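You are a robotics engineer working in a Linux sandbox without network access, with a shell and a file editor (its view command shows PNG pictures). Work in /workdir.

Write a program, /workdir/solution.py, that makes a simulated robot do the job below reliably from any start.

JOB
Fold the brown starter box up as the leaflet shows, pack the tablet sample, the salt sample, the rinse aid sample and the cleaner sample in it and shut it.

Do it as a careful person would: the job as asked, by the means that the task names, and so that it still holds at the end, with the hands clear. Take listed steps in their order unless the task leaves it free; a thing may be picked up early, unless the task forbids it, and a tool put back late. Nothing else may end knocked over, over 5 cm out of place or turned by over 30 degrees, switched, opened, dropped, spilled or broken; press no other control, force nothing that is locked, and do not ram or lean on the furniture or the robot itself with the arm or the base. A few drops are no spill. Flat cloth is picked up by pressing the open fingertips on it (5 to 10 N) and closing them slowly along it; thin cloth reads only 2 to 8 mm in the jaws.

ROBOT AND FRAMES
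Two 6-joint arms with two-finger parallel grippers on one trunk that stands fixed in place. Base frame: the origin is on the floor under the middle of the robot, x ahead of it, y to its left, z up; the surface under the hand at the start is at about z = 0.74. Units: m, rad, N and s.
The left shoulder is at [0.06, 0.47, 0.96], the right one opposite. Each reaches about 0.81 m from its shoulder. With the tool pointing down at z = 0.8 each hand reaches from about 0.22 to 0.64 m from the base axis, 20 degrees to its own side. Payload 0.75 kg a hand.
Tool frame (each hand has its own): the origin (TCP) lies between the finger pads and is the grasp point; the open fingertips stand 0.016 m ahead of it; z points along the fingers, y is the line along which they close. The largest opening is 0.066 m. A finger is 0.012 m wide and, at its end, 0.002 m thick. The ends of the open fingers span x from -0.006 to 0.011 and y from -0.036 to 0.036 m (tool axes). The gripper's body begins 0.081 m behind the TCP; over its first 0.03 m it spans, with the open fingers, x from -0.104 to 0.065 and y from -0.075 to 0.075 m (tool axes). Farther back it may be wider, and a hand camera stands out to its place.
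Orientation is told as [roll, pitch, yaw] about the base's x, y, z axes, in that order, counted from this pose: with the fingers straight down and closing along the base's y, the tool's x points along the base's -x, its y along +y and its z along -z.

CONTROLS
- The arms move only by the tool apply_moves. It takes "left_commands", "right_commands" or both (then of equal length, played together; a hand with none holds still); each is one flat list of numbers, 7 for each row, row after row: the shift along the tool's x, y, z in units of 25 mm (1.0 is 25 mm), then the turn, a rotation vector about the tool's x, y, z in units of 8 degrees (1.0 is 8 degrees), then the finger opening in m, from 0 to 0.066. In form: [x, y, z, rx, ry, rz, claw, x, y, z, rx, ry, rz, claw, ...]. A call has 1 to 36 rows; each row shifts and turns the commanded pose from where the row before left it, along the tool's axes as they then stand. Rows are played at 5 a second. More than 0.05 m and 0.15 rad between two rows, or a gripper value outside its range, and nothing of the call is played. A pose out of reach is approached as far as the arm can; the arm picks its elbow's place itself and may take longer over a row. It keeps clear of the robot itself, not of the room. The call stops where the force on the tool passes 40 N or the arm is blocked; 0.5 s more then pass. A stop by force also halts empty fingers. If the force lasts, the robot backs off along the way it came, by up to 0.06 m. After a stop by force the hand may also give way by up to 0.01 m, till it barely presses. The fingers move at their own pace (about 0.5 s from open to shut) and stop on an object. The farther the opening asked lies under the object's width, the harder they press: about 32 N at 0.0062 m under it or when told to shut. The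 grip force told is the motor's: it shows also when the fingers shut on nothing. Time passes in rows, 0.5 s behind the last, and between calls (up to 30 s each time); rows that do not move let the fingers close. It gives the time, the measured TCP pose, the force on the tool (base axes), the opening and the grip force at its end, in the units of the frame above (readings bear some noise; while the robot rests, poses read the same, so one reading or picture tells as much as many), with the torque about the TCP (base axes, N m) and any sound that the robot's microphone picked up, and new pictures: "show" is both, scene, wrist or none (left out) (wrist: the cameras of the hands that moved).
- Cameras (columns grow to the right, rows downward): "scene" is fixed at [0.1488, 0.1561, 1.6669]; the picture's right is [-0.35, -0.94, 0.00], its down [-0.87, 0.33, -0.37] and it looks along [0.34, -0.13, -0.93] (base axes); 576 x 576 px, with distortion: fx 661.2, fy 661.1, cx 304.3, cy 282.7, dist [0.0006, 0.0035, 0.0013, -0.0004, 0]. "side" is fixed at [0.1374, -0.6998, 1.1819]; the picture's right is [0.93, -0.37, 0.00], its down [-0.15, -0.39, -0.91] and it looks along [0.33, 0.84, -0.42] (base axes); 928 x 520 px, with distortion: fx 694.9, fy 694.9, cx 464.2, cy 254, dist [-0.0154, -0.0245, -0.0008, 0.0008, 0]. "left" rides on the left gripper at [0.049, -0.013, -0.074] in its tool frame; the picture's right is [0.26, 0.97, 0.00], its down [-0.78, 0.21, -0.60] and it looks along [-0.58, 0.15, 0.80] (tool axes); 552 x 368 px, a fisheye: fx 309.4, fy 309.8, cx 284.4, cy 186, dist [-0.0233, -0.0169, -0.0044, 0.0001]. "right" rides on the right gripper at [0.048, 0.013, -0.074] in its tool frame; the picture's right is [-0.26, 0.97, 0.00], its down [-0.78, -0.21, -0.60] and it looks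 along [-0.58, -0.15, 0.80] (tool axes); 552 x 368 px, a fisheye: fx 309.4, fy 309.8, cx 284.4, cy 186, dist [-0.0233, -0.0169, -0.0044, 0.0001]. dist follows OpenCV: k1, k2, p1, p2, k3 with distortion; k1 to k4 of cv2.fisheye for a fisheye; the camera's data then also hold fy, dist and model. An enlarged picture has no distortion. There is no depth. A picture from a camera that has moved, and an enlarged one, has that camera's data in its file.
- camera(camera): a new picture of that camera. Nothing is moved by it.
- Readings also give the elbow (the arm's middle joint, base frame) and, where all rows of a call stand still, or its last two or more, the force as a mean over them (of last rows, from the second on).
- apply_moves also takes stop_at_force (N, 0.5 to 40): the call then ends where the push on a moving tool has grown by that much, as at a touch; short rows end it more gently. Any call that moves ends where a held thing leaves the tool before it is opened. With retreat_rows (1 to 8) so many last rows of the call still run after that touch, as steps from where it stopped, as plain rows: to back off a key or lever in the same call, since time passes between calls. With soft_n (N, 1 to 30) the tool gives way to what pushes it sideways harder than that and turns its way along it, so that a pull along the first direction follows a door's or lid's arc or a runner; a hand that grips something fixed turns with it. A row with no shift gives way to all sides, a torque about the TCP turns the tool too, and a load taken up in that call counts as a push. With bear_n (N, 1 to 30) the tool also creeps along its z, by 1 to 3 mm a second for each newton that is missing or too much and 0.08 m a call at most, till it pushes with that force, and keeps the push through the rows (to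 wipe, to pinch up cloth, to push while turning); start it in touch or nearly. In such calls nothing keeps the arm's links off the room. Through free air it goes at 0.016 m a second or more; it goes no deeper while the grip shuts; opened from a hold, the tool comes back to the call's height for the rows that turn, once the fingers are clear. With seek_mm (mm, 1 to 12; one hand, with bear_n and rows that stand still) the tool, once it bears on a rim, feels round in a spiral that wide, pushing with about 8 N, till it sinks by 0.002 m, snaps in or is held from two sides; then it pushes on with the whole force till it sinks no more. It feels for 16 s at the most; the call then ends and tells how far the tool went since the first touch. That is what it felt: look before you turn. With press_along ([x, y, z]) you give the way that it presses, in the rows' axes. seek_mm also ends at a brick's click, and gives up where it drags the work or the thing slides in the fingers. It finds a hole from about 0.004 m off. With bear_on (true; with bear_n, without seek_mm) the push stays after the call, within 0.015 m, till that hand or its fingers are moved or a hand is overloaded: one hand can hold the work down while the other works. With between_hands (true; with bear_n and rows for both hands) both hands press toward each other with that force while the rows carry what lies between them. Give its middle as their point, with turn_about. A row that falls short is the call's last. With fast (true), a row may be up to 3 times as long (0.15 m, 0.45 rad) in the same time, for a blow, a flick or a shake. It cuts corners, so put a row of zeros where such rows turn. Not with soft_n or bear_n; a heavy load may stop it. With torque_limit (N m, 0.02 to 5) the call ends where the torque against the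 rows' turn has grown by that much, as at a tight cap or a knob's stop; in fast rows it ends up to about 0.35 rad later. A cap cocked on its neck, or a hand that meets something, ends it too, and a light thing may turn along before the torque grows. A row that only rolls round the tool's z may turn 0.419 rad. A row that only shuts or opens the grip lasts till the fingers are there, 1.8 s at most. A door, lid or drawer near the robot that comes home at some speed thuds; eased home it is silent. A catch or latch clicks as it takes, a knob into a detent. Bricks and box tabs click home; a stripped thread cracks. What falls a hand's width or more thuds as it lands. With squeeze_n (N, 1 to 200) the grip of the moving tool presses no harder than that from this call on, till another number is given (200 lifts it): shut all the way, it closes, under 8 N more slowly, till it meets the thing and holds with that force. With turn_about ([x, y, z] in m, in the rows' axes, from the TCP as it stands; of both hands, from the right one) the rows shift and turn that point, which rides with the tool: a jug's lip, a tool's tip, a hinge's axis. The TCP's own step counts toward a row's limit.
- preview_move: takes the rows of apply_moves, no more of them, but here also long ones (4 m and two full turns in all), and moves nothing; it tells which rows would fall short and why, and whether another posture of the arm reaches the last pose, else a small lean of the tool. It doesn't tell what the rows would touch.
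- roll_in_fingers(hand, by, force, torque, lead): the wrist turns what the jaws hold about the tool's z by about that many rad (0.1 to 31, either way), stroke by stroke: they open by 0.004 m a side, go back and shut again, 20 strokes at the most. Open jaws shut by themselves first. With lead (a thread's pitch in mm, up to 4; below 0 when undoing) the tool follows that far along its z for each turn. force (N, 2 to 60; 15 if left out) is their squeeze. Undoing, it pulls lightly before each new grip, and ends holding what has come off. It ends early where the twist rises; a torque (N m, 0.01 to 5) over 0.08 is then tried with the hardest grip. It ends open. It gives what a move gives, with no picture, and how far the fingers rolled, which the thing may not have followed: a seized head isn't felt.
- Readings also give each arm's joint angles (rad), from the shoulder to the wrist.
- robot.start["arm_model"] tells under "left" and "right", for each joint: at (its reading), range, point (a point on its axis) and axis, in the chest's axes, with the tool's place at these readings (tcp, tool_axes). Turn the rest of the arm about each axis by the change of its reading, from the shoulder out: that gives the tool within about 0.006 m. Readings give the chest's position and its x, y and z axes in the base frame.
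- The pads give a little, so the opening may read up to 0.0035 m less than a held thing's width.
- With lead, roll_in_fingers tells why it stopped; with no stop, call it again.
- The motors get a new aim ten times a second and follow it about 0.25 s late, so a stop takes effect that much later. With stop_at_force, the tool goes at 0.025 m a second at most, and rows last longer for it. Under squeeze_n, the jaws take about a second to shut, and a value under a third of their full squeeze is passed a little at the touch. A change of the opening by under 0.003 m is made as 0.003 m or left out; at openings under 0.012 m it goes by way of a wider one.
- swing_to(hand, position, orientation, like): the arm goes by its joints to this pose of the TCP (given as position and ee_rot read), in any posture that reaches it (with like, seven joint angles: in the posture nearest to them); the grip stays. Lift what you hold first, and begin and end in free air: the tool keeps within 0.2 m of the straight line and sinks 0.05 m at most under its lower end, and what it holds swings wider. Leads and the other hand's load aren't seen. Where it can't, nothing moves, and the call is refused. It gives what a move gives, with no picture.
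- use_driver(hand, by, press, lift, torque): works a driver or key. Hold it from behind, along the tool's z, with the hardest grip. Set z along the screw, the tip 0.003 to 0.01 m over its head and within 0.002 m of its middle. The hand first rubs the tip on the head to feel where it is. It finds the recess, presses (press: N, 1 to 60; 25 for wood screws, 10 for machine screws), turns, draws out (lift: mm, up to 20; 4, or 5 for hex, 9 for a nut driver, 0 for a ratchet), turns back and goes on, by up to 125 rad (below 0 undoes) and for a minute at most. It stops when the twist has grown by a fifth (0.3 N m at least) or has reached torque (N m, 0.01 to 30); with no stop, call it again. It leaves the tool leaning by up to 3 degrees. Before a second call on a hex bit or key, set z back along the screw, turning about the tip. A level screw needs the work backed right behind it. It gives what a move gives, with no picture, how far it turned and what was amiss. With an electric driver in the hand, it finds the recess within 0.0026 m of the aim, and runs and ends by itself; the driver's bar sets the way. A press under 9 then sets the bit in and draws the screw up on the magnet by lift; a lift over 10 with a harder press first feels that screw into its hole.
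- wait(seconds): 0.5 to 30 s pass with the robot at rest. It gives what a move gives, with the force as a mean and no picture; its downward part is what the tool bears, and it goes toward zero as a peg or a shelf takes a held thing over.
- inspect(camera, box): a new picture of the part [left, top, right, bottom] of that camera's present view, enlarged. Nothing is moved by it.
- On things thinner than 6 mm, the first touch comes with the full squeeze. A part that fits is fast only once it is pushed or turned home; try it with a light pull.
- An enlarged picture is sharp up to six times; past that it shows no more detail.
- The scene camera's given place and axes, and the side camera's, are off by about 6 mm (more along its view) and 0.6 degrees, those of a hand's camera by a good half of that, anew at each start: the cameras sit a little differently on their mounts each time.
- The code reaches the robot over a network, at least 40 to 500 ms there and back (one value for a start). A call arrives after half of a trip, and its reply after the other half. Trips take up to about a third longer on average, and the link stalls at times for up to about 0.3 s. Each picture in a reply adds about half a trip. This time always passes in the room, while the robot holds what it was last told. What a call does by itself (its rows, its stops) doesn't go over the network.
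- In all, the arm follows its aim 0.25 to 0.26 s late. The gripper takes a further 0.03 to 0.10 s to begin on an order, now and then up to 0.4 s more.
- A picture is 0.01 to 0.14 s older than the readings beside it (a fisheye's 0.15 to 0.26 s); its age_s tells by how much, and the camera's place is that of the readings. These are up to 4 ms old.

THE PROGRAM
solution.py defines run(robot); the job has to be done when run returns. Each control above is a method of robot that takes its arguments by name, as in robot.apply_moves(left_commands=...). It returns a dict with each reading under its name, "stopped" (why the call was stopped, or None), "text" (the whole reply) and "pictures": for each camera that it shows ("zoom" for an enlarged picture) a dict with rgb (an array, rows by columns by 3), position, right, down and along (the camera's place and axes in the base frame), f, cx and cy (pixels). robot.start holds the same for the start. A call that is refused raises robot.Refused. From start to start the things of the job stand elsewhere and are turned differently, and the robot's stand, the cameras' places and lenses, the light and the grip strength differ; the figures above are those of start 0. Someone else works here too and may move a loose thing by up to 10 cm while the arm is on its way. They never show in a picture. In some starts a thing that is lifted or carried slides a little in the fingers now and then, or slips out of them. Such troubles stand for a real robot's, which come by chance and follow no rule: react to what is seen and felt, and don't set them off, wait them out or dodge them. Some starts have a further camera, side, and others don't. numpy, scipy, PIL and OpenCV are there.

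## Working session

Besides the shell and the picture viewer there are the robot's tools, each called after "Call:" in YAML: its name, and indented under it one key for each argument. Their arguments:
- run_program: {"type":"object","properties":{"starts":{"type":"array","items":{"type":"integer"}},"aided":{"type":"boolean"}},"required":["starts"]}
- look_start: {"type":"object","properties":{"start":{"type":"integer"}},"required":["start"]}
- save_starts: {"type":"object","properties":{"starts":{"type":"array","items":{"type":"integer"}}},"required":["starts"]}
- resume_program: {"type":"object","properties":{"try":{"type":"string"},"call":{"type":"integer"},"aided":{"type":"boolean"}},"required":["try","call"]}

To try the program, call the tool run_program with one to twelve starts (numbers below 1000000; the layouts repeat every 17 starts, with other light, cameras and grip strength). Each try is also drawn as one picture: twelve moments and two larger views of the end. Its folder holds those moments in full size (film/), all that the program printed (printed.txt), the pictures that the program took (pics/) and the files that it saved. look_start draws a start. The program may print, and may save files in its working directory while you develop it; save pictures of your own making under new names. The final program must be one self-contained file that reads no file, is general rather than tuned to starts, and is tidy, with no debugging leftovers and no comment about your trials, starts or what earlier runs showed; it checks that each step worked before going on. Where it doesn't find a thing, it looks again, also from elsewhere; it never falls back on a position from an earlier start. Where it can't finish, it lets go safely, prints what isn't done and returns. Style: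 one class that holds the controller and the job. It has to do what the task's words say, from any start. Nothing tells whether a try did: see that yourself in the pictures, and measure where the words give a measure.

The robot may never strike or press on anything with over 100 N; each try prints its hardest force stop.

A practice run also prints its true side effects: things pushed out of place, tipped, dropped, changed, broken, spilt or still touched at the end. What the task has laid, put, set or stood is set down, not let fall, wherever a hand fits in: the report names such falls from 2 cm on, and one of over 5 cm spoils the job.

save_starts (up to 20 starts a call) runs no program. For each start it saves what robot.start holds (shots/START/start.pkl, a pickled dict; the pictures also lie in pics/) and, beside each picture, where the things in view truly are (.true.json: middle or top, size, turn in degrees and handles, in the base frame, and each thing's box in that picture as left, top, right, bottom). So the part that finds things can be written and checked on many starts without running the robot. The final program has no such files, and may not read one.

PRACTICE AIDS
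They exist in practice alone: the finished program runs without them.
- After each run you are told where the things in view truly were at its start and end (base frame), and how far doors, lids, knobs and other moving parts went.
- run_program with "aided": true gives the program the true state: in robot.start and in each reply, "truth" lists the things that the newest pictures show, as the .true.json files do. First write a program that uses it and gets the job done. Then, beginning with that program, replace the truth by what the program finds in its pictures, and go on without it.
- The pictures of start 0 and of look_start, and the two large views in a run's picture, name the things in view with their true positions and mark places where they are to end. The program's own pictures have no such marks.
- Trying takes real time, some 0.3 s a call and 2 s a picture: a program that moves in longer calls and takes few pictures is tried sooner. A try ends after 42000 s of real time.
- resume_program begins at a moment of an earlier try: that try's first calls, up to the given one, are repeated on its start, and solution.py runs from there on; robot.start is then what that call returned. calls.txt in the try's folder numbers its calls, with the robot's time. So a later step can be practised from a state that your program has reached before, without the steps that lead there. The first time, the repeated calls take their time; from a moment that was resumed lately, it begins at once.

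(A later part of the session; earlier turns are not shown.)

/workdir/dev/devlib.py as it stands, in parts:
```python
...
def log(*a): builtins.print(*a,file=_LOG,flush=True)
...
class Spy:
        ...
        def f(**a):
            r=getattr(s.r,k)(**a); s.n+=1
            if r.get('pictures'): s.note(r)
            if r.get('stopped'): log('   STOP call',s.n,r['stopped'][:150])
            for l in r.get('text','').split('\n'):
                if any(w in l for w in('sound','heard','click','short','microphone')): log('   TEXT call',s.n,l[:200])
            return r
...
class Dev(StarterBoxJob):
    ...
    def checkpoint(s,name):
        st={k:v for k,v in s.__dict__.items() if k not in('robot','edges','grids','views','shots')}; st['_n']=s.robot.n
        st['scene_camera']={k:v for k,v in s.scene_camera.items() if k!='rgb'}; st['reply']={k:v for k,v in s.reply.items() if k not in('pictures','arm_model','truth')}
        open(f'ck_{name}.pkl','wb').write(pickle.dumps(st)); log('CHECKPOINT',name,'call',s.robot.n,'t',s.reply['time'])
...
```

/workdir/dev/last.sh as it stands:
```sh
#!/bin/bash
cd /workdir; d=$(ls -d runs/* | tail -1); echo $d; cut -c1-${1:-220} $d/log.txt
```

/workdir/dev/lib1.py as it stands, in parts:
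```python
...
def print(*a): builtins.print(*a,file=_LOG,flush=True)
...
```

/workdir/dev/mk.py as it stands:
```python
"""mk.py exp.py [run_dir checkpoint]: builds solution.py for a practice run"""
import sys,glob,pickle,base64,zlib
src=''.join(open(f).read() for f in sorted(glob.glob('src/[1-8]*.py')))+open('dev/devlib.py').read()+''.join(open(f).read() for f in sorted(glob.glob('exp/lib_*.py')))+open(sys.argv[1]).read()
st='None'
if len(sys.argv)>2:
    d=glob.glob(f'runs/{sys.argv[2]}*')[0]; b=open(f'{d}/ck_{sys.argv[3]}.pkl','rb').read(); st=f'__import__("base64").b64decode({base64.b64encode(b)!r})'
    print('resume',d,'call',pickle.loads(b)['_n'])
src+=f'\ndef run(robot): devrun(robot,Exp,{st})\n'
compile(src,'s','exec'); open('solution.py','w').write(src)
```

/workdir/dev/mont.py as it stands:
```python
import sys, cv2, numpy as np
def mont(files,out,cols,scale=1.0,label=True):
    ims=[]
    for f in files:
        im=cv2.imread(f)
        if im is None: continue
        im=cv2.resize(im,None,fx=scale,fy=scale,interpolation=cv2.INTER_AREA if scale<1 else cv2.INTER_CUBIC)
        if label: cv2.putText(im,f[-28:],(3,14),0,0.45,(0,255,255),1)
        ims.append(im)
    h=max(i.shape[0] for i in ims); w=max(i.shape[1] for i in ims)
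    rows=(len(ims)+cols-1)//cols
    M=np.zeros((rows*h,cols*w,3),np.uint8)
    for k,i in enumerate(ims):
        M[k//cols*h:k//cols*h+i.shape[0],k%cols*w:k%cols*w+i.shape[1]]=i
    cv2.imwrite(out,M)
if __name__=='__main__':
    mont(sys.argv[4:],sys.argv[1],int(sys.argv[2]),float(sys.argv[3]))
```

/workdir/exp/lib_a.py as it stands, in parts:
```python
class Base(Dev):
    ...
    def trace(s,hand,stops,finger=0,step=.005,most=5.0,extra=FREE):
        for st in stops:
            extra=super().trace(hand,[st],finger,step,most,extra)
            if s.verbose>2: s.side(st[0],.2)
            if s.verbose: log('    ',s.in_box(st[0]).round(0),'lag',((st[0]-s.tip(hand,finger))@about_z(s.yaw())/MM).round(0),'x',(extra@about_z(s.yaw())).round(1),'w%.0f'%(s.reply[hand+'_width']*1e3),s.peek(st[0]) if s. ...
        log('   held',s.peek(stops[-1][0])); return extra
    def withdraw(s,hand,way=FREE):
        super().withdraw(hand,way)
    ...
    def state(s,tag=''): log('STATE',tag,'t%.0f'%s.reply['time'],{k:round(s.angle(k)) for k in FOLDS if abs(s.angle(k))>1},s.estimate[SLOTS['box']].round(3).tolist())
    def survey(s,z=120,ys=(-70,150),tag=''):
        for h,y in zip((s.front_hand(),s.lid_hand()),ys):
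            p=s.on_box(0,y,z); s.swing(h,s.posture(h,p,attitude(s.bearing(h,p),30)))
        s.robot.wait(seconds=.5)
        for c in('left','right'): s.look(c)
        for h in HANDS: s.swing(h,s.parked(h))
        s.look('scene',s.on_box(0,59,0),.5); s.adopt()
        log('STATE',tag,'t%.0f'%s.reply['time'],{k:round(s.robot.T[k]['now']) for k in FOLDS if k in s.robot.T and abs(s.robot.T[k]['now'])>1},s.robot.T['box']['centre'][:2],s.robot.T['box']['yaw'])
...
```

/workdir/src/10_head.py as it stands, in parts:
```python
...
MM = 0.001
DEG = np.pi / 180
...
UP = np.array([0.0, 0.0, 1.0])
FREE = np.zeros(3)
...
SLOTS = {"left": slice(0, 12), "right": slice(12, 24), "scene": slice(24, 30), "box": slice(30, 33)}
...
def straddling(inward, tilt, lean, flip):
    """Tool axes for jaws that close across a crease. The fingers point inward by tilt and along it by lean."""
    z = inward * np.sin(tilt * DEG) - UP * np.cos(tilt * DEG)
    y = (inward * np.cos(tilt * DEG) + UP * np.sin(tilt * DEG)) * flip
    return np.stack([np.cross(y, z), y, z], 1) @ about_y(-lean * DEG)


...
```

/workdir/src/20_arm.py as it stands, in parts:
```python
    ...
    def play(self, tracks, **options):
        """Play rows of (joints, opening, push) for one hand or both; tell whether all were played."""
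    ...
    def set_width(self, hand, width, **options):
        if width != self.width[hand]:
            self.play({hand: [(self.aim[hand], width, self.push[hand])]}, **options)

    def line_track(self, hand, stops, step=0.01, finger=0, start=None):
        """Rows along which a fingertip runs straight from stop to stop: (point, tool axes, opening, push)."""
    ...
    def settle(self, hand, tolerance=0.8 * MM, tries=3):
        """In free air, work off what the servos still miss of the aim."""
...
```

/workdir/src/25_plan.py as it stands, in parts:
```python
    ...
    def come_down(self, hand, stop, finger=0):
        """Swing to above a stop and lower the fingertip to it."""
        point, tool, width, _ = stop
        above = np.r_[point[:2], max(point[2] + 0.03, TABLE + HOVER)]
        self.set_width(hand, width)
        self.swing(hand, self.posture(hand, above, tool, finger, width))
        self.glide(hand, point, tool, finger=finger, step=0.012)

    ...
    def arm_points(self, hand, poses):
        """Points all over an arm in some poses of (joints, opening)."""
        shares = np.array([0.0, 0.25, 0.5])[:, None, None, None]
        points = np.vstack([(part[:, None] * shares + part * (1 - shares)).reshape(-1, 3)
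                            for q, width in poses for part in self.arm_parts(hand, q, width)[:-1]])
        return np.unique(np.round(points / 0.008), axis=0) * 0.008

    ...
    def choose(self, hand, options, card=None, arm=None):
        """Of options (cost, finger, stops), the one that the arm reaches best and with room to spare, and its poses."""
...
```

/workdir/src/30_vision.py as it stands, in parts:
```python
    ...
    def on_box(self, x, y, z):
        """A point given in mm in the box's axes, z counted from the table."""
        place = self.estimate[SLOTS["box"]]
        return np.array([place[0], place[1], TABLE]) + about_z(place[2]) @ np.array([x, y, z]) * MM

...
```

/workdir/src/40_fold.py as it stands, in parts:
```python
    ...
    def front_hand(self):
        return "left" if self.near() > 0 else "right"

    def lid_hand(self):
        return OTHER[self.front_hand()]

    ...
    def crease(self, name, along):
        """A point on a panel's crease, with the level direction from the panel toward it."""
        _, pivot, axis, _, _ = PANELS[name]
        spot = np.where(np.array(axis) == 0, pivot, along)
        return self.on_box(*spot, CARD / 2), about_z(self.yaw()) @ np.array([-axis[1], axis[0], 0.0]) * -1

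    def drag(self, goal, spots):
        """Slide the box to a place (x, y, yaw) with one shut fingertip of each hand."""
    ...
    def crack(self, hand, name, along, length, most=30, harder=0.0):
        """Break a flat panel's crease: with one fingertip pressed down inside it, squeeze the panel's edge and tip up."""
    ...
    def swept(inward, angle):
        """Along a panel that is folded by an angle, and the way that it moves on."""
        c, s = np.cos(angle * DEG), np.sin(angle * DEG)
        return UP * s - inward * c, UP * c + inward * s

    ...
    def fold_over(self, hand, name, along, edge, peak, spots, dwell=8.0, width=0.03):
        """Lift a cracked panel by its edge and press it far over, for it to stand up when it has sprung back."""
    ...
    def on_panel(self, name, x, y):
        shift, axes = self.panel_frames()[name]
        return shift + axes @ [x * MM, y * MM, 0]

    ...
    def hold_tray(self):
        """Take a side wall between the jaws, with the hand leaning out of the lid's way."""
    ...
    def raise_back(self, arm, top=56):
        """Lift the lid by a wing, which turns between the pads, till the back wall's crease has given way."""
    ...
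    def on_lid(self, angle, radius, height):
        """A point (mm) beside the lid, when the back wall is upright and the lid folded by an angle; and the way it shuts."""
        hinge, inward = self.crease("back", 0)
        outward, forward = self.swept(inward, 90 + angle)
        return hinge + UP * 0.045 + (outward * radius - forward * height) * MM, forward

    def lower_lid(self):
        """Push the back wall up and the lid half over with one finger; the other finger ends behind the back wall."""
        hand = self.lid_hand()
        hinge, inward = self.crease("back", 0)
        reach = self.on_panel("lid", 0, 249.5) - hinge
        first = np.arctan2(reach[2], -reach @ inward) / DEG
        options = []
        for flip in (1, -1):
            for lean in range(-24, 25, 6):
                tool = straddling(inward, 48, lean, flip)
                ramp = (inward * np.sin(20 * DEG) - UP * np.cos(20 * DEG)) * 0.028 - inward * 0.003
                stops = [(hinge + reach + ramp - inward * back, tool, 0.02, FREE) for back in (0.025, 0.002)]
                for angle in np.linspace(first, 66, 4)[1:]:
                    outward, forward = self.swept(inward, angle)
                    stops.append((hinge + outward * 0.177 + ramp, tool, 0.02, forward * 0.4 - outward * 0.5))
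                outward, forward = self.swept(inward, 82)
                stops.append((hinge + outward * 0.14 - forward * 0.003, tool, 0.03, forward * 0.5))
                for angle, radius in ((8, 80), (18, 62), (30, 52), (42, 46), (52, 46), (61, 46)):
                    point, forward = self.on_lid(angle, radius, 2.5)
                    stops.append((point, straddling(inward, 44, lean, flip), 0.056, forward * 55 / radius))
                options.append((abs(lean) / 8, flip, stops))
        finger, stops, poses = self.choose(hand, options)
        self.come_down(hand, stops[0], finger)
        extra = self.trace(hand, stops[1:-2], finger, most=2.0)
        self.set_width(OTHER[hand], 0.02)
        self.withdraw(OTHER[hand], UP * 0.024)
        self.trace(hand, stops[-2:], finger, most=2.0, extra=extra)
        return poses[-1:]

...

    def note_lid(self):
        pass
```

```bash
cd /workdir; dev/last.sh 200
```

```text
runs/053_start3
  choice right cost 0 lacks [0. 0. 0. 0.] at [ -0. 251.  51.] z [ 0.   -0.74 -0.67] q [ 16.  30. 121.  78.  47. -50.]
     [ -0. 228.  51.] lag [ 3. -6.  1.] x [-0.3 -1.6 -0.7] w19 {'flap': 89, 'y': 0.044}
     [ -0. 203.  86.] lag [ 2.  0. -2.] x [ 0.1 -1.3 -0.8] w19 {'flap': 89, 'lid': 12, 'y': 0.046}
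     [ -0. 173. 115.] lag [-4.  3.  2.] x [ 0.2 -0.3  0.1] w19 {'flap': 89, 'lid': 6, 'y': 0.046}
     [ -0. 137. 137.] lag [-3.  0.  3.] x [-0.1 -0.2  0.5] w19 {'flap': 89, 'lid': 9, 'y': 0.046}
     [ -0.  94. 140.] lag [ 0. -0. -1.] x [-0.3 -0.5  0.1] w29 {'lid': 9, 'flap': 89, 'y': 0.046}
     [ -0.  63. 126.] lag [ 1.  1. -1.] x [-0.2 -0.4 -0.1] w56 {'lid': 8, 'flap': 89, 'back': 88, 'y': 0.046}
     [ -0.  55. 106.] lag [ 2. -2.  0.] x [-0.2 -0.8 -0.3] w55 {'lid': 12, 'back': 91, 'flap': 89, 'y': 0.046}
     [-0. 48. 93.] lag [ 3. -2. -0.] x [-0.2 -1.3 -0.6] w55 {'lid': 21, 'back': 91, 'y': 0.046}
     [-0. 43. 82.] lag [ 2.  1. -3.] x [-0.2 -1.4 -1.2] w56 {'lid': 34, 'back': 91, 'y': 0.046}
   held {'lid': 34, 'back': 91, 'y': 0.046}
     [-0. 37. 77.] lag [-7.  2.  4.] x [-0.5 -0.8 -0.4] w56 {'lid': 13, 'back': 54, 'flap': 89, 'y': 0.127}
     [-0. 32. 71.] lag [-3.  1.  2.] x [-0.6 -0.5  0.1] w56 {'lid': 13, 'back': 54, 'flap': 89, 'y': 0.128}
   held {'lid': 13, 'back': 54, 'flap': 89, 'y': 0.128}
  choice left cost 0 lacks [0. 0. 0. 0.] at [ -0.  -2. 111.] z [ 0.    0.03 -1.  ] q [-41.  26.  90.  -2.  62. -37.]
CHECKPOINT half call 960 t 1462.3
{'name': 'brown starter box', 'centre': [0.397, 0.128, 0.741], 'size': [0.183, 0.143, 0.003], 'yaw': 177.0, 'tilt': 0, 'foot_top_z': [0.74, 0.743]}
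     [ -0. -14.  94.] lag [0. 0. 0.] x [0.1 0.  0.1] w66 {'lid': 13, 'back': 54, 'flap': 89, 'y': 0.128}
     [  0. -18.  87.] lag [0. 2. 1.] x [0.  0.2 0.4] w66 {'lid': 13, 'back': 54, 'y': 0.128}
     [  0. -18.  87.] lag [-1. -2.  0.] x [ 0.2 -0.2  0.7] w50 {'lid': 13, 'back': 54, 'y': 0.128}
     [  0. -18.  87.] lag [-3. -5. -1.] x [ 0.  -0.8  0.7] w38 {'lid': 13, 'back': 54, 'y': 0.128}
     [ -0. -21.  79.] lag [-1. -2.  0.] x [ 0.1 -1.1  0.9] w38 {'lid': 13, 'back': 54, 'y': 0.128}
     [  0. -24.  70.] lag [-0. -0.  0.] x [ 0.1 -1.2  1.1] w38 {'lid': 13, 'back': 54, 'y': 0.128}
     [  0. -24.  68.] lag [3. 7. 2.] x [ 0.2 -0.3  1.6] w47 {'lid': 13, 'back': 54, 'y': 0.128}
     [  0. -25.  65.] lag [ 2.  2. -1.] x [ 0.3 -0.1  1.3] w60 {'lid': 13, 'back': 54, 'y': 0.128}
     [  0. -26.  57.] lag [-1. -0. -1.] x [-0.1  0.2  0.5] w63 {'lid': 13, 'back': 54, 'y': 0.128}
     [ -0. -26.  48.] lag [-0. -1.  1.] x [-0.   0.1  0.9] w63 {'lid': 13, 'back': 54, 'y': 0.129}
   held {'lid': 13, 'back': 54, 'y': 0.129}
     [ -0. -26.  48.] lag [-2.  2.  7.] x [ 0.2 -0.2  1. ] w63 {'lid': 13, 'back': 54, 'y': 0.129}
     [ -0. -26.  48.] lag [-4.  4. 10.] x [ 0.1 -0.1  1. ] w63 {'lid': 13, 'back': 54, 'y': 0.129}
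   held {'lid': 13, 'back': 54, 'y': 0.129}
STATE  t1506 {'front': 89, 'top': 80, 'inner': 98, 'back': 54, 'lid': 13, 'flap': 88, 'side+': 89, 'ear+': 90, 'rear+': 86, 'wing+': 96, 'side-': 89, 'ear-': 90, 'rear-': 86, 'wing-': 101} [0.394, 0.1
CHECKPOINT shut call 1011 t 1505.6
```

```bash
cd /workdir; python3 - <<'E'
s=open('src/40_fold.py').read()
old=s[s.index("    def lower_lid(self):"):s.index("    def note_lid(self):")]
new='''    def lowering_stops(self):
        """One finger pushes the back wall up and the lid far over; the other finger ends behind the back wall."""
        hinge, inward = self.crease("back", 0)
        reach = self.on_panel("lid", 0, 249.5) - hinge
        first = np.arctan2(reach[2], -reach @ inward) / DEG
        options = []
        for flip in (1, -1):
            for lean in range(-24, 25, 6):
                tool = straddling(inward, 48, lean, flip)
                ramp = (inward * np.sin(20 * DEG) - UP * np.cos(20 * DEG)) * 0.028 - inward * 0.003
                stops = [(hinge + reach + ramp - inward * back, tool, 0.02, FREE) for back in (0.025, 0.005)]
                for angle in np.linspace(first, 66, 4)[1:]:
                    outward, forward = self.swept(inward, angle)
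                    stops.append((hinge + outward * 0.177 + ramp, tool, 0.02, forward * 0.4 - outward * 0.5))
                outward, forward = self.swept(inward, 82)
                stops.append((hinge + outward * 0.14 - forward * 0.003, tool, 0.03, forward * 0.5))
                for angle, radius in ((10, 82), (22, 64), (35, 54), (47, 48), (57, 48), (64, 48), (64, 48)):
                    point, forward = self.on_lid(angle, radius, 2.5)
                    stops.append((point, straddling(inward, 44, lean, flip), 0.057, forward * 70 / radius))
                options.append((abs(lean) / 8, flip, stops))
        return self.choose(self.lid_hand(), options)

    def tucking_stops(self, arm):
        """From the top of the front wall round the flap; then one finger on the lid and one bending the flap in."""
        inward = self.crease("front", 0)[1]
        round_flap = [(-67, 48, 55, 0), (-72, 54, 55, 0), (-100, 62, 50, 0), (-95, 125, 35, 0), (-40, 150, 15, 40)]
        tuck = [(48, 25, 66, 0), (62, 25, 66, 0), (67, 25, 66, 0), (67, 32, 50, 0.6), (67, 40, 38, 1.4), (72, 40, 38, 1.4),
                (77.5, 40, 38, 1.4), (78.5, 28, 46, 0), (80, 15, 60, 0), (85, 12, 62, 0), (90, 10, 62, 0)]
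        options = []
        for flip in (1, -1):
            for lean in range(-24, 25, 6):
                stops = [(self.on_box(0, y, z), straddling(inward, tilt, lean, flip), width * MM, FREE)
                         for y, z, tilt, width in round_flap]
                for angle, tilt, width, squeeze in tuck:
                    point, forward = self.on_lid(angle, 98, 2)
                    stops.append((point, straddling(inward, tilt - 90 + max(angle, 67), lean, flip), width * MM,
                                  forward * 0.6 * (angle > 62) + inward * squeeze))
                options.append((abs(lean) / 6, flip, stops))
        return self.choose(self.front_hand(), options, None, arm)

    def shut_lid(self):
        """Fold the lid down, tuck the springy flap in behind the front wall, and press the lid home."""
        front, rear, inward = self.front_hand(), self.lid_hand(), self.crease("front", 0)[1]
        pusher, lowering, poses = self.lowering_stops()
        finger, stops, _ = self.tucking_stops(self.arm_points(rear, poses[-1:]))
        point, tool, _, _ = stops[0]
        self.come_down(front, (point + UP * 0.008, tool, 0.0, FREE))
        self.settle(front)
        self.play({front: self.line_track(front, [(point + UP * 0.001, tool, 0.0, FREE), (point, tool, 0.0, -UP * 2),
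                                                  (point, tool, 0.0, -UP * 5)], 0.003)})
        self.come_down(rear, lowering[0], pusher)
        self.trace(rear, lowering[1:], pusher, most=2.0)
        self.play({front: self.line_track(front, stops[:2], 0.002, finger)})
        self.note_step()
        self.play({front: self.line_track(front, stops[2:6], 0.012, finger)})
        self.settle(front)
        self.note_step()
        self.note_lid()
        self.trace(front, stops[6:], finger, 0.004, most=2.5)
        self.trace(front, [(*stops[-1][:3], -UP * force) for force in (3, 6)], finger, most=1.0)
        self.reply = self.robot.wait(seconds=8)
        self.withdraw(rear, UP * 0.01 + inward * 0.015)
        self.withdraw(front)

    def note_step(self):
        pass

'''
open('src/40_fold.py','w').write(s.replace(old,new))
E
cat > exp/f10.py <<'E'
class Exp(Base):
    def note_lid(s): s.checkpoint('half'); s.verbose=3
    def note_step(s): log('  step',s.peek(s.on_box(0,0,60)))
    def peek(s,P=None,size=.2):
        r=super().peek(P,size); r['y']=s.robot.T['box']['centre'][1]; return r
    def park(s,hand): Dev.park(s,hand)
    def main(s):
        F,B=s.front_hand(),s.lid_hand()
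        s.only=('flap','lid','back'); s.set_width(F,.03); s.withdraw(F)
        s.peek(); b=s.robot.T['box']; s.estimate[SLOTS['box']]=[*b['centre'][:2],b['yaw']*DEG]; log(b)
        s.verbose=2; s.shut_lid(); s.survey(); s.checkpoint('shut')
E
python3 dev/mk.py exp/f10.py 048 back
```

```text
resume runs/048_start3 call 925
```

Call:
resume_program:
  try: "048_start3"
  call: 925
  aided: true

```text
start 3: the program ran to its end; ended at 1519 s after 96 calls; force stops 0; side effects: none; picture: runs/054_start3/film.png
truly, at the start (base frame, m): brown starter box middle [0.395, -0.025, 0.741], turned 179.0 degrees; tablet sample middle [0.606, -0.083, 0.749], turned 175.0 degrees; brown starter box inside top [0.395, -0.026, 0.743], turned 179.0 degrees; salt sample middle [0.604, 0.042, 0.749], turned -166.0 degrees; rinse aid sample middle [0.677, -0.167, 0.749], turned -104.0 degrees; cleaner sample middle [0.595, -0.258, 0.749], turned 136.0 degrees; brown starter box front wall middle [0.396, 0.07, 0.741], turned to -0.0 degrees (shut 90.0, open 0.0); brown starter box wall top middle [0.396, 0.096, 0.741], turned to -0.0 degrees (shut 90.0, open 0.0); brown starter box right front ear middle [0.282, 0.074, 0.741], turned to -0.0 degrees (shut 90.0, open 0.0); brown starter box lid middle [0.392, -0.208, 0.741], turned to -0.0 degrees (shut 90.0, open 0.0); brown starter box inner wall middle [0.397, 0.121, 0.741], turned to 0.0 degrees (shut 90.0, open 0.0); brown starter box right side middle [0.28, -0.023, 0.741], turned to 0.0 degrees (shut 90.0, open 0.0); brown starter box lid flap middle [0.391, -0.292, 0.741], turned to 0.0 degrees (shut 90.0, open 0.0); brown starter box right lid wing middle [0.288, -0.209, 0.741], turned to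 0.0 degrees (shut 90.0, open 0.0); brown starter box back wall middle [0.393, -0.119, 0.741], turned to -0.0 degrees (shut 90.0, open 0.0); brass hose adapter middle [0.358, 0.212, 0.759], turned -90.0 degrees
truly, at the end (base frame, m): brown starter box middle [0.393, 0.098, 0.741], turned 176.0 degrees; tablet sample middle [0.606, -0.083, 0.749], turned 175.0 degrees; brown starter box inside top [0.393, 0.096, 0.743], turned 176.0 degrees; salt sample middle [0.604, 0.042, 0.749], turned -166.0 degrees; rinse aid sample middle [0.677, -0.167, 0.749], turned -104.0 degrees; cleaner sample middle [0.595, -0.258, 0.749], turned 136.0 degrees; green flow restrictor middle [0.353, 0.33, 0.746], turned -90.0 degrees; inlet valve body middle [0.452, 0.44, 0.765], turned -90.0 degrees; yellow strainer middle [0.348, 0.275, 0.75], turned -90.0 degrees; orange coil middle [0.446, 0.311, 0.755], turned -95.0 degrees; bamboo tray middle [0.423, -0.563, 0.751], turned -90.0 degrees; steel plunger middle [0.433, 0.588, 0.765], turned -90.0 degrees; brass hose adapter middle [0.358, 0.214, 0.759], turned -89.0 degrees; plunger block middle [0.433, 0.61, 0.748], turned -90.0 degrees; blue coil middle [0.446, 0.229, 0.755], turned -83.0 degrees; brown starter box right front ear middle [0.334, 0.17, 0.764], turned to 89.6 degrees (shut 90.0, open 0.0)
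truly, parts that move: brown starter box front wall turns from 90 (shut) to 0 (open) degrees: -0 at the start, -0 to 90.4 on the way, 89.4 at the end; brown starter box wall top turns from 90 (shut) to 0 (open) degrees: -0 at the start, -0 to 80.5 on the way, 80.5 at the end; brown starter box right front ear turns from 90 (shut) to 0 (open) degrees: -0 at the start, -0 to 90 on the way, 89.6 at the end; brown starter box lid turns from 90 (shut) to 0 (open) degrees: -0 at the start, -0.8 to 90.9 on the way, 54.5 at the end; brown starter box inner wall turns from 90 (shut) to 0 (open) degrees: 0 at the start, 0 to 98.6 on the way, 98.5 at the end; brown starter box right side turns from 90 (shut) to 0 (open) degrees: 0 at the start, 0 to 89.2 on the way, 89.2 at the end; brown starter box lid flap turns from 90 (shut) to 0 (open) degrees: 0 at the start, 0 to 114.4 on the way, 88.9 at the end; brown starter box right lid wing turns from 90 (shut) to 0 (open) degrees: 0 at the start, 0 to 95.7 on the way, 95.7 at the end
```

```bash
cd /workdir; dev/last.sh 200
```

```text
runs/054_start3
{'name': 'brown starter box', 'centre': [0.391, 0.046, 0.741], 'size': [0.183, 0.143, 0.003], 'yaw': 179.0, 'tilt': 0, 'foot_top_z': [0.74, 0.743]}
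  choice right cost 0 lacks [0. 0. 0. 0.] at [ -0. 251.  51.] z [-0.   -0.74 -0.67] q [ 17.  29. 122.  81.  46. -51.]
  choice left cost 0 lacks [0. 0. 0. 0.] at [  0. -67.  48.] z [ 0.    0.82 -0.57] q [-28.  36. 112. -91.  47.  50.]
     [ -0. 231.  51.] lag [ 1. -6.  2.] x [-0.4 -1.4 -0.5] w19 {'flap': 89, 'y': 0.046}
     [ -0. 203.  86.] lag [ 4. -1. -2.] x [-0.1 -1.7 -1.1] w19 {'flap': 89, 'lid': 14, 'y': 0.046}
     [ -0. 173. 115.] lag [-4.  2.  2.] x [-0.3 -1.2 -0.6] w19 {'flap': 89, 'lid': 6, 'y': 0.046}
     [ -0. 137. 137.] lag [-4.  1.  2.] x [-0.8 -1.1 -0.4] w19 {'flap': 89, 'lid': 9, 'y': 0.046}
     [  0.  94. 140.] lag [ 1.  1. -1.] x [-0.5 -0.8 -0.3] w31 {'lid': 8, 'flap': 89, 'y': 0.046}
     [  0.  60. 128.] lag [-1.  0. -1.] x [-0.7 -1.1 -0.6] w57 {'lid': 9, 'flap': 89, 'back': 90, 'y': 0.046}
     [  0.  50. 107.] lag [ 2. -2.  0.] x [-0.6 -1.3 -0.7] w56 {'lid': 19, 'back': 91, 'flap': 89, 'y': 0.046}
     [ 0. 43. 92.] lag [ 2.  1. -3.] x [-0.3 -1.  -1. ] w57 {'lid': 32, 'back': 91, 'y': 0.046}
     [-0. 38. 81.] lag [ 0.  1. -1.] x [-0.2 -0.8 -1.2] w57 {'lid': 44, 'back': 91, 'flap': 89, 'y': 0.046}
     [-0. 33. 75.] lag [-0.  0.  1.] x [-0.  -0.4 -0.8] w57 {'back': 91, 'lid': 54, 'flap': 89, 'y': 0.046}
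     [-0. 29. 70.] lag [-0. -1.  2.] x [-0.2 -0.8 -0.7] w57 {'back': 90, 'flap': 89, 'lid': 62, 'y': 0.046}
     [-0. 29. 70.] lag [-0. -1.  2.] x [-0.3 -0.9 -0.4] w57 {'back': 90, 'flap': 89, 'lid': 62, 'y': 0.046}
   held {'back': 90, 'flap': 89, 'lid': 62, 'y': 0.046}
  step {'back': 90, 'flap': 89, 'lid': 62, 'y': 0.047}
  step {'back': 90, 'flap': 89, 'lid': 62, 'y': 0.048}
CHECKPOINT half call 970 t 1475.6
     [ -0. -14.  94.] lag [ 0. -0.  0.] x [ 0.2 -0.2  0.2] w66 {'flap': 89, 'back': 90, 'lid': 62, 'y': 0.048}
     [ -0. -18.  87.] lag [ 0.  1. -0.] x [ 0.  0. -0.] w66 {'flap': 89, 'back': 90, 'lid': 65, 'y': 0.048}
     [ -0. -18.  87.] lag [-0. -0. -0.] x [-0.1  0.2 -0.3] w50 {'flap': 91, 'back': 90, 'lid': 64, 'y': 0.053}
     [ -0. -18.  87.] lag [-1. -2. -1.] x [ 0.1 -0.3 -0.1] w38 {'flap': 114, 'back': 89, 'lid': 66, 'y': 0.049}
     [  0. -21.  79.] lag [-1. -3. -2.] x [ 0.  -0.5 -0.5] w38 {'flap': 114, 'back': 89, 'lid': 70, 'y': 0.049}
     [  0. -24.  70.] lag [-1. -1.  1.] x [ 0.2 -1.   0. ] w38 {'flap': 113, 'back': 89, 'lid': 78, 'y': 0.049}
     [ -0. -24.  68.] lag [2. 4. 2.] x [ 0.2 -0.5  0.3] w46 {'flap': 97, 'back': 90, 'lid': 78, 'y': 0.054}
     [ -0. -25.  65.] lag [ 1.  2. -0.] x [ 0.2 -0.2  0.2] w60 {'flap': 96, 'back': 90, 'lid': 78, 'y': 0.056}
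     [ -0. -26.  57.] lag [ 1.  1. -1.] x [ 0.2 -0.1 -0.1] w63 {'flap': 95, 'back': 90, 'lid': 83, 'y': 0.056}
     [ -0. -27.  48.] lag [ 1.  0. -1.] x [ 0.3  0.  -0.4] w63 {'flap': 92, 'back': 90, 'lid': 88, 'y': 0.056}
   held {'flap': 92, 'back': 90, 'lid': 88, 'y': 0.056}
     [ -0. -27.  48.] lag [ 1.  1. -0.] x [ 0.   0.2 -0.1] w63 {'flap': 91, 'back': 90, 'lid': 89, 'y': 0.056}
     [ -0. -27.  48.] lag [0. 2. 1.] x [-0.1  0.4  0.2] w63 {'flap': 91, 'back': 90, 'lid': 90, 'y': 0.057}
   held {'flap': 91, 'back': 90, 'lid': 90, 'y': 0.057}
STATE  t1519 {'front': 89, 'top': 80, 'inner': 98, 'back': 90, 'lid': 54, 'flap': 89, 'side+': 89, 'ear+': 90, 'rear+': 90, 'wing+': 96, 'side-': 89, 'ear-': 90, 'rear-': 90, 'wing-': 101} [0.393, 0.0
CHECKPOINT shut call 1021 t 1519.4
```

```bash
cd /workdir; cd runs/054*; ls pics | tail -30 | tr '\n' ' '; f=$(ls pics/*zoom.png | tail -28); python3 ../../dev/mont.py /workdir/view/a.png 3 0.5 $(python3 - <<'E'
import glob,cv2
fs=sorted(glob.glob('pics/*.png'),key=lambda f:int(f.split('/')[1].split('_')[0]))
side=[f for f in fs if cv2.imread(f).shape[1]>cv2.imread(f).shape[0]*1.6]
print(' '.join([side[i] for i in (0,3,5,7,9)]+fs[-3:]))
E
)
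```

```text
1076_zoom.json 1076_zoom.png 1077_zoom.json 1077_zoom.png 1079_zoom.json 1079_zoom.png 1080_zoom.json 1080_zoom.png 1082_zoom.json 1082_zoom.png 1083_zoom.json 1083_zoom.png 1084_zoom.json 1084_zoom.png 1086_zoom.json 1086_zoom.png 1087_zoom.json 1087_zoom.png 1089_zoom.json 1089_zoom.png 1090_zoom.json 1090_zoom.png 1091_zoom.json 1091_zoom.png 1101_left.json 1101_left.png 1102_right.json 1102_right.png 1105_zoom.json 1105_zoom.png 
```

View /workdir/view/a.png

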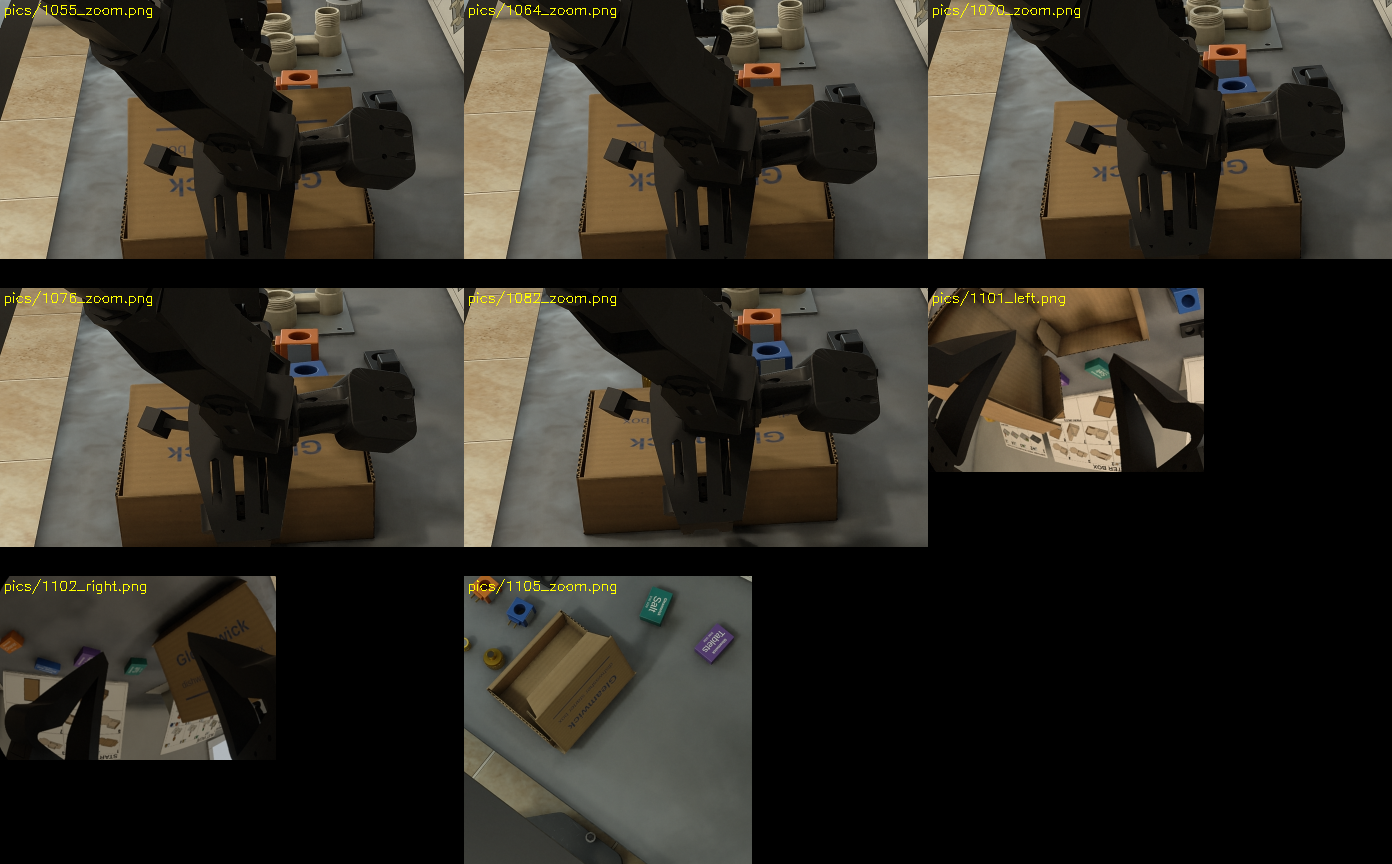

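```bash
cd /workdir; cat exp/f8.py exp/f7.py exp/f6.py exp/f5.py exp/f4.py exp/f3.py exp/f1.py; grep -h -E "CHECK|STATE" runs/044*/log.txt runs/045*/log.txt runs/046*/log.txt | cut -c1-260
```

```text
class Exp(Base):
    def main(s):
        s.verbose=2; F,B=s.front_hand(),s.lid_hand(); s.only=('front','top','inner','side+','side-')
        ok=s.roll_front([(abs(y-40)/8+abs(x)/10,(x,y)) for x in(-15,0,15) for y in(40,50,58)])
        s.state(ok); s.survey(); s.checkpoint('front')
        if not ok: return
        s.verbose=0; s.only=('wing+','wing-','flap','lid','back')
        s.drag(np.array([.40,.09,np.pi]),{F:(0,10),B:(0,200)}); s.survey()
        s.checkpoint('moved')
        s.crack(B,'wing+',196,.0375); s.state('crack')
        s.crack(B,'flap',0,.0365); s.state('crack')
        s.checkpoint('cracked')
        s.fold_over(B,'wing+',196,s.on_panel('wing+',124.5,196),148,[(abs(x+20)/10+abs(y-170)/15,(x,y)) for x in(-50,-25,0,20) for y in(130,145,160,175)]); s.state()
        s.fold_over(B,'flap',0,s.on_panel('flap',0,286),155,[(abs(x)/10+abs(y-180)/15,(x,y)) for x in(-25,0,25) for y in(130,145,160,175)]); s.state()
        s.checkpoint('flap')
        s.drag(np.array([.36,.09,np.pi]),{F:(0,10),B:(0,180)}); s.survey()
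        s.fold_over(B,'wing-',196,s.on_panel('wing-',-124.5,196),148,[(abs(x-20)/10+abs(y-170)/15,(x,y)) for x in(50,25,0,-20) for y in(130,145,160,175)]); s.state()
        s.survey(); s.checkpoint('wings')
class Exp(Base):
    def fine(s,p):
        s.peek(p); T=s.robot.T; a,b,c=(T[k]['now'] for k in('front','top','inner')); r=np.radians
        return '%.1f %.1f %.1f sum %.1f tabz %.2f'%(a,b,c,a+b+c,1.5+45*np.sin(r(a))+7*np.sin(r(a+b))+45*np.sin(r(a+b+c))-1.5*abs(np.cos(r(a+b+c))))
    def main(s):
        s.verbose=2; h=s.front_hand(); s.only=('front','top','inner'); f=-s.finger; inward=s.crease('front',0)[1]
        def go(tilt,cmd,z,n=1,**o):
            t=turn(np.cross(inward,UP)*tilt*DEG)@s.level; q0=s.aim[h]; w=s.reply[h+'_width']
            p=s.on_box(0,-73,47)+t[:,2]*(47-z)*MM if tilt<-5 else s.on_box(0,-73,z)
            q=s.posture(h,p,t,f,max(w,cmd)); s.play({h:[(q0+(q-q0)*a,cmd,FREE) for a in(.33,.66,1)+(1,)*n]},**o)
            log('  tilt',tilt,'cmd %.1f'%(cmd*1e3),'w%.1f'%(s.reply[h+'_width']*1e3),'g%.0f'%s.reply[h+'_grip_force'],s.in_box(s.tip(h,f)).round(0),s.in_box(s.tip(h,-f)).round(0),s.fine(p))
        go(0,.036,20); go(-12,.038,16); go(-12,.030,15)
        go(-12,.025,15); go(-12,0,15); go(-12,0,15,10); go(-16,0,15); go(-20,0,15);go(-10,0,15); go(0,0,14)
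        s.checkpoint('end')
        s.set_width(h,OPEN); log(s.peek(s.tip(h)))
class Exp(Base):
    def roll_front(self, spots):
        hand, inward = self.front_hand(), self.crease("front", 0)[1]
        _, y, z = self.in_box(self.on_panel("inner", 0, -165.5))
        way = [(y - 20, z - 12, 28, 48, 0, 0), (-98, 74, 28, 48, 1, 0), (-78, 77, 28, 48, 1.5, 0), (-62, 78, 28, 48, 2, 0),
               (-49, 72, 28, 52, 2, -1), (-41, 62, 25, 56, 1.5, -2), (-38, 51, 20, 58, 0.5, -2.5), (-39, 43, 15, 58, 0.5, -3),
               (-39, 38, 12, 54, 0, -3), (-39, 34, 8, 42, 0, -3), (-41, 29, 4, 34, 0, -2), (-45, 24, 0, 28, 0, -1)]
        options = [(abs(lean) / 12, flip,
                    [(self.on_box(0, y, z), straddling(inward, tilt, lean, flip), width * MM, inward * on + UP * up)
                     for y, z, tilt, width, on, up in way]) for flip in (1, -1) for lean in range(-18, 19, 6)]
        finger, stops, poses = self.choose(hand, options, self.card_points(self.carried("front")))
        self.hold_down(OTHER[hand], spots, poses)
        self.come_down(hand, stops[0], finger)
        self.play({hand: [(self.aim[hand], stops[0][2], FREE)]}, squeeze_n=200)
        self.trace(hand, stops[1:], finger)
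        self.finger=finger; self.level=stops[-1][1]
    def main(s):
        s.verbose=2; F,B=s.front_hand(),s.lid_hand(); s.only=('front','top','inner','side+','side-')
        s.roll_front([(abs(y-40)/8+abs(x)/10,(x,y)) for x in(-15,0,15) for y in(40,50,58)])
        s.checkpoint('clamp'); s.side(s.on_box(0,-60,30),.2)
        h=F; f=-s.finger; inward=s.crease('front',0)[1]; z0=s.in_box(s.tip(h,f))[2]
        def go(tilt,cmd,**o):
            t=turn(np.cross(inward,UP)*tilt*DEG)@s.level; p=s.on_box(0,-73,z0); q0=s.aim[h]; w=s.reply[h+'_width']
            q=s.posture(h,p,t,f,w); s.play({h:[(q0+(q-q0)*a,cmd,FREE) for a in(.33,.66,1,1)]},**o)
            log('  tilt',tilt,'cmd %.1f'%(cmd*1e3),'w%.1f'%(s.reply[h+'_width']*1e3),'g%.0f'%s.reply[h+'_grip_force'],s.in_box(s.tip(h,f)).round(0),s.in_box(s.tip(h,-f)).round(0),s.peek(p))
        for t in (0,0,-4,-8,-12,-16,-20,-20):
            go(t,max(s.reply[h+'_width']-.004,.0))
        s.side(s.on_box(0,-60,30),.2)
        s.checkpoint('end')
class Exp(Base):
    def main(s):
        h=s.front_hand(); B=OTHER[h]; s.only=('front','top','inner','side+','side-','ear+','ear-'); inward=s.crease('front',0)[1]
        level=turn(np.cross(inward,UP)*5*DEG)@s.chain(h,s.aim[h])[1]; f=-1 if level[:,1]@inward>0 else 1
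        def go(tilt,cmd,P=0,**o):
            t=turn(np.cross(inward,UP)*tilt*DEG)@level; p=s.on_box(0,-73,47)+t[:,2]*.035; q0=s.aim[h]; w=max(s.reply[h+'_width'],cmd) if not cmd else cmd
            q=s.posture(h,p,t,f,w); s.play({h:[(q0+(q-q0)*a,cmd,-UP*P) for a in(.33,.66,1,1)]},**o)
            log('  tilt',tilt,'cmd',cmd,'w%.1f'%(s.reply[h+'_width']*1e3),'g%.0f'%s.reply[h+'_grip_force'],'F%.0f'%np.linalg.norm(s.reply[h+'_contact_force']),s.in_box(s.tip(h,-f)).round(0),s.peek(p))
        def see(tag):
            v=s.look(B); ims=[]
            for x in(-50,50):
                u,w=s.project(v,s.on_box(x,-60,12)); r=s.robot.inspect(camera=B,box=[int(max(u-60,0)),int(max(w-40,0)),int(u+60),int(w+40)]); ims.append(r['pictures']['zoom']['rgb'])
            cv2.imwrite(f'see_{tag}.png',np.hstack(ims)[:,:,::-1])
        s.play({B:[(s.aim[B],OPEN,s.push[B]*.3)]})
        go(-5,.02); see('a'); go(-3,0.0,squeeze_n=6); see('b')
        for w in(.012,.015,.011): go(0,w)
        see('c'); log({k:s.robot.T[k] for k in('inner','top')})
        s.set_width(h,OPEN)
class Exp(Base):
    def clamp(s,h,f,inside):
        s.checkpoint('clamp'); 
        def go(tilt,w,cmd):
            p,t,_,_=inside(-73,14,tilt,w,(0,0)); q0=s.aim[h]; q=s.posture(h,p,t,f,w)
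            s.play({h:[(q0+(q-q0)*a,cmd,FREE) for a in(.33,.66,1,1)]})
            log('  tilt',tilt,'cmd',cmd,'w%.1f'%(s.reply[h+'_width']*1e3),'g%.0f'%s.reply[h+'_grip_force'],s.in_box(s.tip(h,-f)).round(0),s.peek(p))
        go(-5,.022,.019)
        for t in(0,5,10,15,20,10,0): go(t,s.reply[h+'_width'],0.0)
    def main(s):
        s.verbose=2; F,B=s.front_hand(),s.lid_hand(); s.only=('front','top','inner')
        s.roll_front([(abs(y-40)/8+abs(x)/10,(x,y)) for x in(-15,0,15) for y in(40,50,58)])
        s.state(); s.survey(); s.checkpoint('front')
class Exp(Base):
    def main(s):
        s.verbose=0; F,B=s.front_hand(),s.lid_hand(); s.only=('front','top','inner','side-','side+','back')
        s.drag(np.array([.39,0.0,np.pi]),{F:(0,-30),B:(0,170)}); s.state()
        s.crack(F,'inner',0,.042,36); s.state('crack')
        s.fold_over(F,'front',0,s.on_panel('inner',0,-165.5),100,[(abs(y+10)/8+abs(x)/10,(x,y)) for x in(0,) for y in(-10,0,10,20,30)],4); s.state()
        s.checkpoint('raised')
        if s.angle('front')<30: return
        s.verbose=2; s.roll_front([(abs(y-40)/8+abs(x)/10,(x,y)) for x in(-15,0,15) for y in(40,50,58)])
        s.state(); s.survey(); s.checkpoint('front')
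class Exp(Base):
    def main(s):
        s.verbose=2; F,B=s.front_hand(),s.lid_hand(); s.survey()
        s.fold_over(F,'side-',-35,.045,148,[(abs(y+10)/8+abs(x-30)/30,(x,y)) for x in(0,25,50) for y in(-20,0,20,40)])
        s.survey(); s.drag(np.array([.395,0.03,np.pi]),{F:(0,-30),B:(0,170)}); s.survey(); s.checkpoint('sides')
        s.verbose=1
        for h,n in((F,'ear-'),(F,'ear+'),(B,'rear-'),(B,'rear+')):
            e=-1 if h==F else 1
            s.fold_ear(h,n,[(abs(y)/20+abs(x)/30,(x,-e*y)) for x in(-25,0,25) for y in(0,20,40)]); s.survey(tag=n); s.verbose=0
        s.checkpoint('ears')
STATE True t889 {'front': 89, 'top': 80, 'inner': 99, 'side+': 90, 'ear+': 90, 'rear+': 82, 'side-': 89, 'ear-': 90, 'rear-': 79, 'wing-': 20} [0.395, -0.003, -3.142]
STATE  t898 {'front': 89, 'top': 80, 'inner': 99, 'side+': 90, 'ear+': 90, 'rear+': 82, 'side-': 89, 'ear-': 90, 'rear-': 79} [0.395, -0.003] -180.0
CHECKPOINT front call 584 t 897.8
STATE  t943 {'front': 89, 'top': 80, 'inner': 99, 'side+': 90, 'ear+': 90, 'rear+': 82, 'side-': 89, 'ear-': 90, 'rear-': 79, 'wing-': 20} [0.403, 0.079] -178.0
CHECKPOINT moved call 614 t 942.6
STATE crack t973 {'front': 89, 'top': 80, 'inner': 99, 'side+': 90, 'ear+': 90, 'rear+': 82, 'wing+': 17, 'side-': 89, 'ear-': 90, 'rear-': 79, 'wing-': 20} [0.412, 0.081, -3.089]
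STATE crack t1007 {'front': 89, 'top': 80, 'inner': 99, 'flap': 20, 'side+': 90, 'ear+': 90, 'rear+': 82, 'wing+': 17, 'side-': 89, 'ear-': 90, 'rear-': 78, 'wing-': 20} [0.412, 0.087, -3.089]
CHECKPOINT cracked call 648 t 1007.2
STATE  t1055 {'front': 89, 'top': 80, 'inner': 99, 'flap': 20, 'side+': 90, 'ear+': 90, 'rear+': 82, 'wing+': 80, 'side-': 89, 'ear-': 90, 'rear-': 78, 'wing-': 20} [0.413, 0.086, -3.089]
STATE  t1097 {'front': 89, 'top': 80, 'inner': 99, 'flap': 89, 'side+': 90, 'ear+': 90, 'rear+': 82, 'wing+': 80, 'side-': 89, 'ear-': 90, 'rear-': 78, 'wing-': 20} [0.414, 0.085, -3.089]
CHECKPOINT flap call 700 t 1097.1
STATE  t1137 {'front': 89, 'top': 80, 'inner': 99, 'flap': 89, 'side+': 90, 'ear+': 90, 'rear+': 82, 'wing+': 80, 'side-': 89, 'ear-': 90, 'rear-': 78, 'wing-': 20} [0.37, 0.087] -180.0
STATE  t1185 {'front': 89, 'top': 80, 'inner': 99, 'flap': 89, 'side+': 90, 'ear+': 90, 'rear+': 82, 'wing+': 80, 'side-': 89, 'ear-': 90, 'rear-': 78, 'wing-': 9} [0.37, 0.085, -3.124]
STATE  t1193 {'front': 89, 'top': 80, 'inner': 99, 'flap': 89, 'side+': 90, 'ear+': 90, 'rear+': 82, 'wing+': 80, 'side-': 89, 'ear-': 90, 'rear-': 78, 'wing-': 9} [0.37, 0.085] -179.0
CHECKPOINT wings call 765 t 1193.0
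STATE crack t1230 {'front': 89, 'top': 80, 'inner': 99, 'flap': 89, 'side+': 90, 'ear+': 90, 'rear+': 82, 'wing+': 80, 'side-': 89, 'ear-': 90, 'rear-': 78, 'wing-': 28} [0.368, 0.086, -3.142]
STATE  t1277 {'front': 89, 'top': 80, 'inner': 99, 'flap': 89, 'side+': 90, 'ear+': 90, 'rear+': 82, 'wing+': 80, 'side-': 89, 'ear-': 90, 'rear-': 78, 'wing-': 101} [0.371, 0.082, 3.124]
STATE  t1285 {'front': 89, 'top': 80, 'inner': 99, 'flap': 89, 'side+': 90, 'ear+': 90, 'rear+': 82, 'wing+': 80, 'side-': 89, 'ear-': 90, 'rear-': 78, 'wing-': 101} [0.371, 0.082] 179.0
CHECKPOINT wings call 819 t 1285.3
STATE  t1333 {'front': 89, 'top': 80, 'inner': 99, 'flap': 89, 'side+': 90, 'ear+': 90, 'rear+': 82, 'wing+': 80, 'side-': 89, 'ear-': 90, 'rear-': 78, 'wing-': 101} [0.371, 0.082, 3.124]
CHECKPOINT back call 857 t 1333.0
CHECKPOINT half call 883 t 1366.8
STATE  t1394 {'front': 90, 'top': 80, 'inner': 99, 'back': 73, 'lid': 22, 'flap': 47, 'side+': 88, 'ear+': 90, 'rear+': 88, 'wing+': 74, 'side-': 89, 'ear-': 90, 'rear-': 88, 'wing-': 101} [0.384, 0.206] 166.0
CHECKPOINT shut call 911 t 1394.2
STATE  t1326 {'front': 89, 'top': 80, 'inner': 99, 'flap': 89, 'side+': 90, 'ear+': 90, 'rear+': 82, 'wing+': 80, 'side-': 89, 'ear-': 90, 'rear-': 78, 'wing-': 101} [0.392, 0.043] 180.0
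STATE  t1371 {'front': 89, 'top': 80, 'inner': 99, 'flap': 89, 'side+': 90, 'ear+': 90, 'rear+': 82, 'wing+': 97, 'side-': 89, 'ear-': 90, 'rear-': 78, 'wing-': 101} [0.392, 0.042, 3.142]
STATE  t1379 {'front': 89, 'top': 80, 'inner': 99, 'flap': 89, 'side+': 90, 'ear+': 90, 'rear+': 82, 'wing+': 97, 'side-': 89, 'ear-': 90, 'rear-': 78, 'wing-': 101} [0.392, 0.042] 180.0
CHECKPOINT wings call 884 t 1379.4
STATE  t1419 {'front': 89, 'top': 80, 'inner': 99, 'back': 14, 'lid': 8, 'flap': 89, 'side+': 90, 'ear+': 90, 'rear+': 82, 'wing+': 97, 'side-': 89, 'ear-': 90, 'rear-': 78, 'wing-': 101} [0.392, 0.042, 3.142]
CHECKPOINT back call 915 t 1419.3
CHECKPOINT half call 941 t 1451.3
STATE  t1477 {'front': 89, 'top': 81, 'inner': 98, 'back': 8, 'flap': 89, 'side+': 90, 'ear+': 90, 'rear+': 82, 'wing+': 97, 'side-': 89, 'ear-': 90, 'rear-': 79, 'wing-': 101} [0.391, 0.052] 180.0
CHECKPOINT shut call 969 t 1477.4
```

```bash
cd /workdir; cat > exp/f11.py <<'E'
class Exp(Base):
    def note_lid(s): s.checkpoint('half'); s.verbose=2
    def note_step(s): log('  step',s.peek(s.on_box(0,0,60)))
    def peek(s,P=None,size=.2):
        r=super().peek(P,size); r['y']=s.robot.T['box']['centre'][1]; return r
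    def note_choice(s,*a): pass
    def main(s):
        F,B=s.front_hand(),s.lid_hand(); s.verbose=0; s.only=('wing+','wing-','flap','lid','back')
        s.fold_over(B,'wing+',196,s.on_panel('wing+',124.5,196),165,[(abs(x+20)/10+abs(y-170)/15,(x,y)) for x in(-50,-25,0,20) for y in(130,145,160,175)])
        s.checkpoint('wing')
        s.fold_over(B,'flap',0,s.on_panel('flap',0,286),115,[(abs(x)/10+abs(y-180)/15,(x,y)) for x in(-25,0,25) for y in(130,145,160,175)],4); s.state()
        s.drag(np.array([.365,.07,np.pi]),{F:(0,10),B:(0,180)}); s.survey()
        s.crack(B,'wing-',196,.0375); s.state('crack')
        s.fold_over(B,'wing-',196,s.on_panel('wing-',-124.5,196),160,[(abs(x-20)/10+abs(y-170)/15,(x,y)) for x in(50,25,0,-20) for y in(130,145,160,175)])
        s.drag(np.array([.39,.035,np.pi]),{F:(0,10),B:(0,180)}); s.survey(); s.checkpoint('wings')
        poses=s.hold_tray(); s.raise_back(s.arm_points(F,poses),70); s.park=lambda h:Dev.park(s,h); s.set_width(F,.03); s.withdraw(F); del s.park
        log(s.peek(s.on_box(0,100,40),.4)); b=s.robot.T['box']; s.estimate[SLOTS['box']]=[*b['centre'][:2],b['yaw']*DEG]; s.checkpoint('back')
        s.only=('flap','lid','back'); s.verbose=1; s.shut_lid(); s.survey(); s.robot.wait(seconds=30); s.survey(); s.checkpoint('shut')
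E
python3 dev/mk.py exp/f11.py 044 cracked
```

```text
resume runs/044_start3 call 648
```

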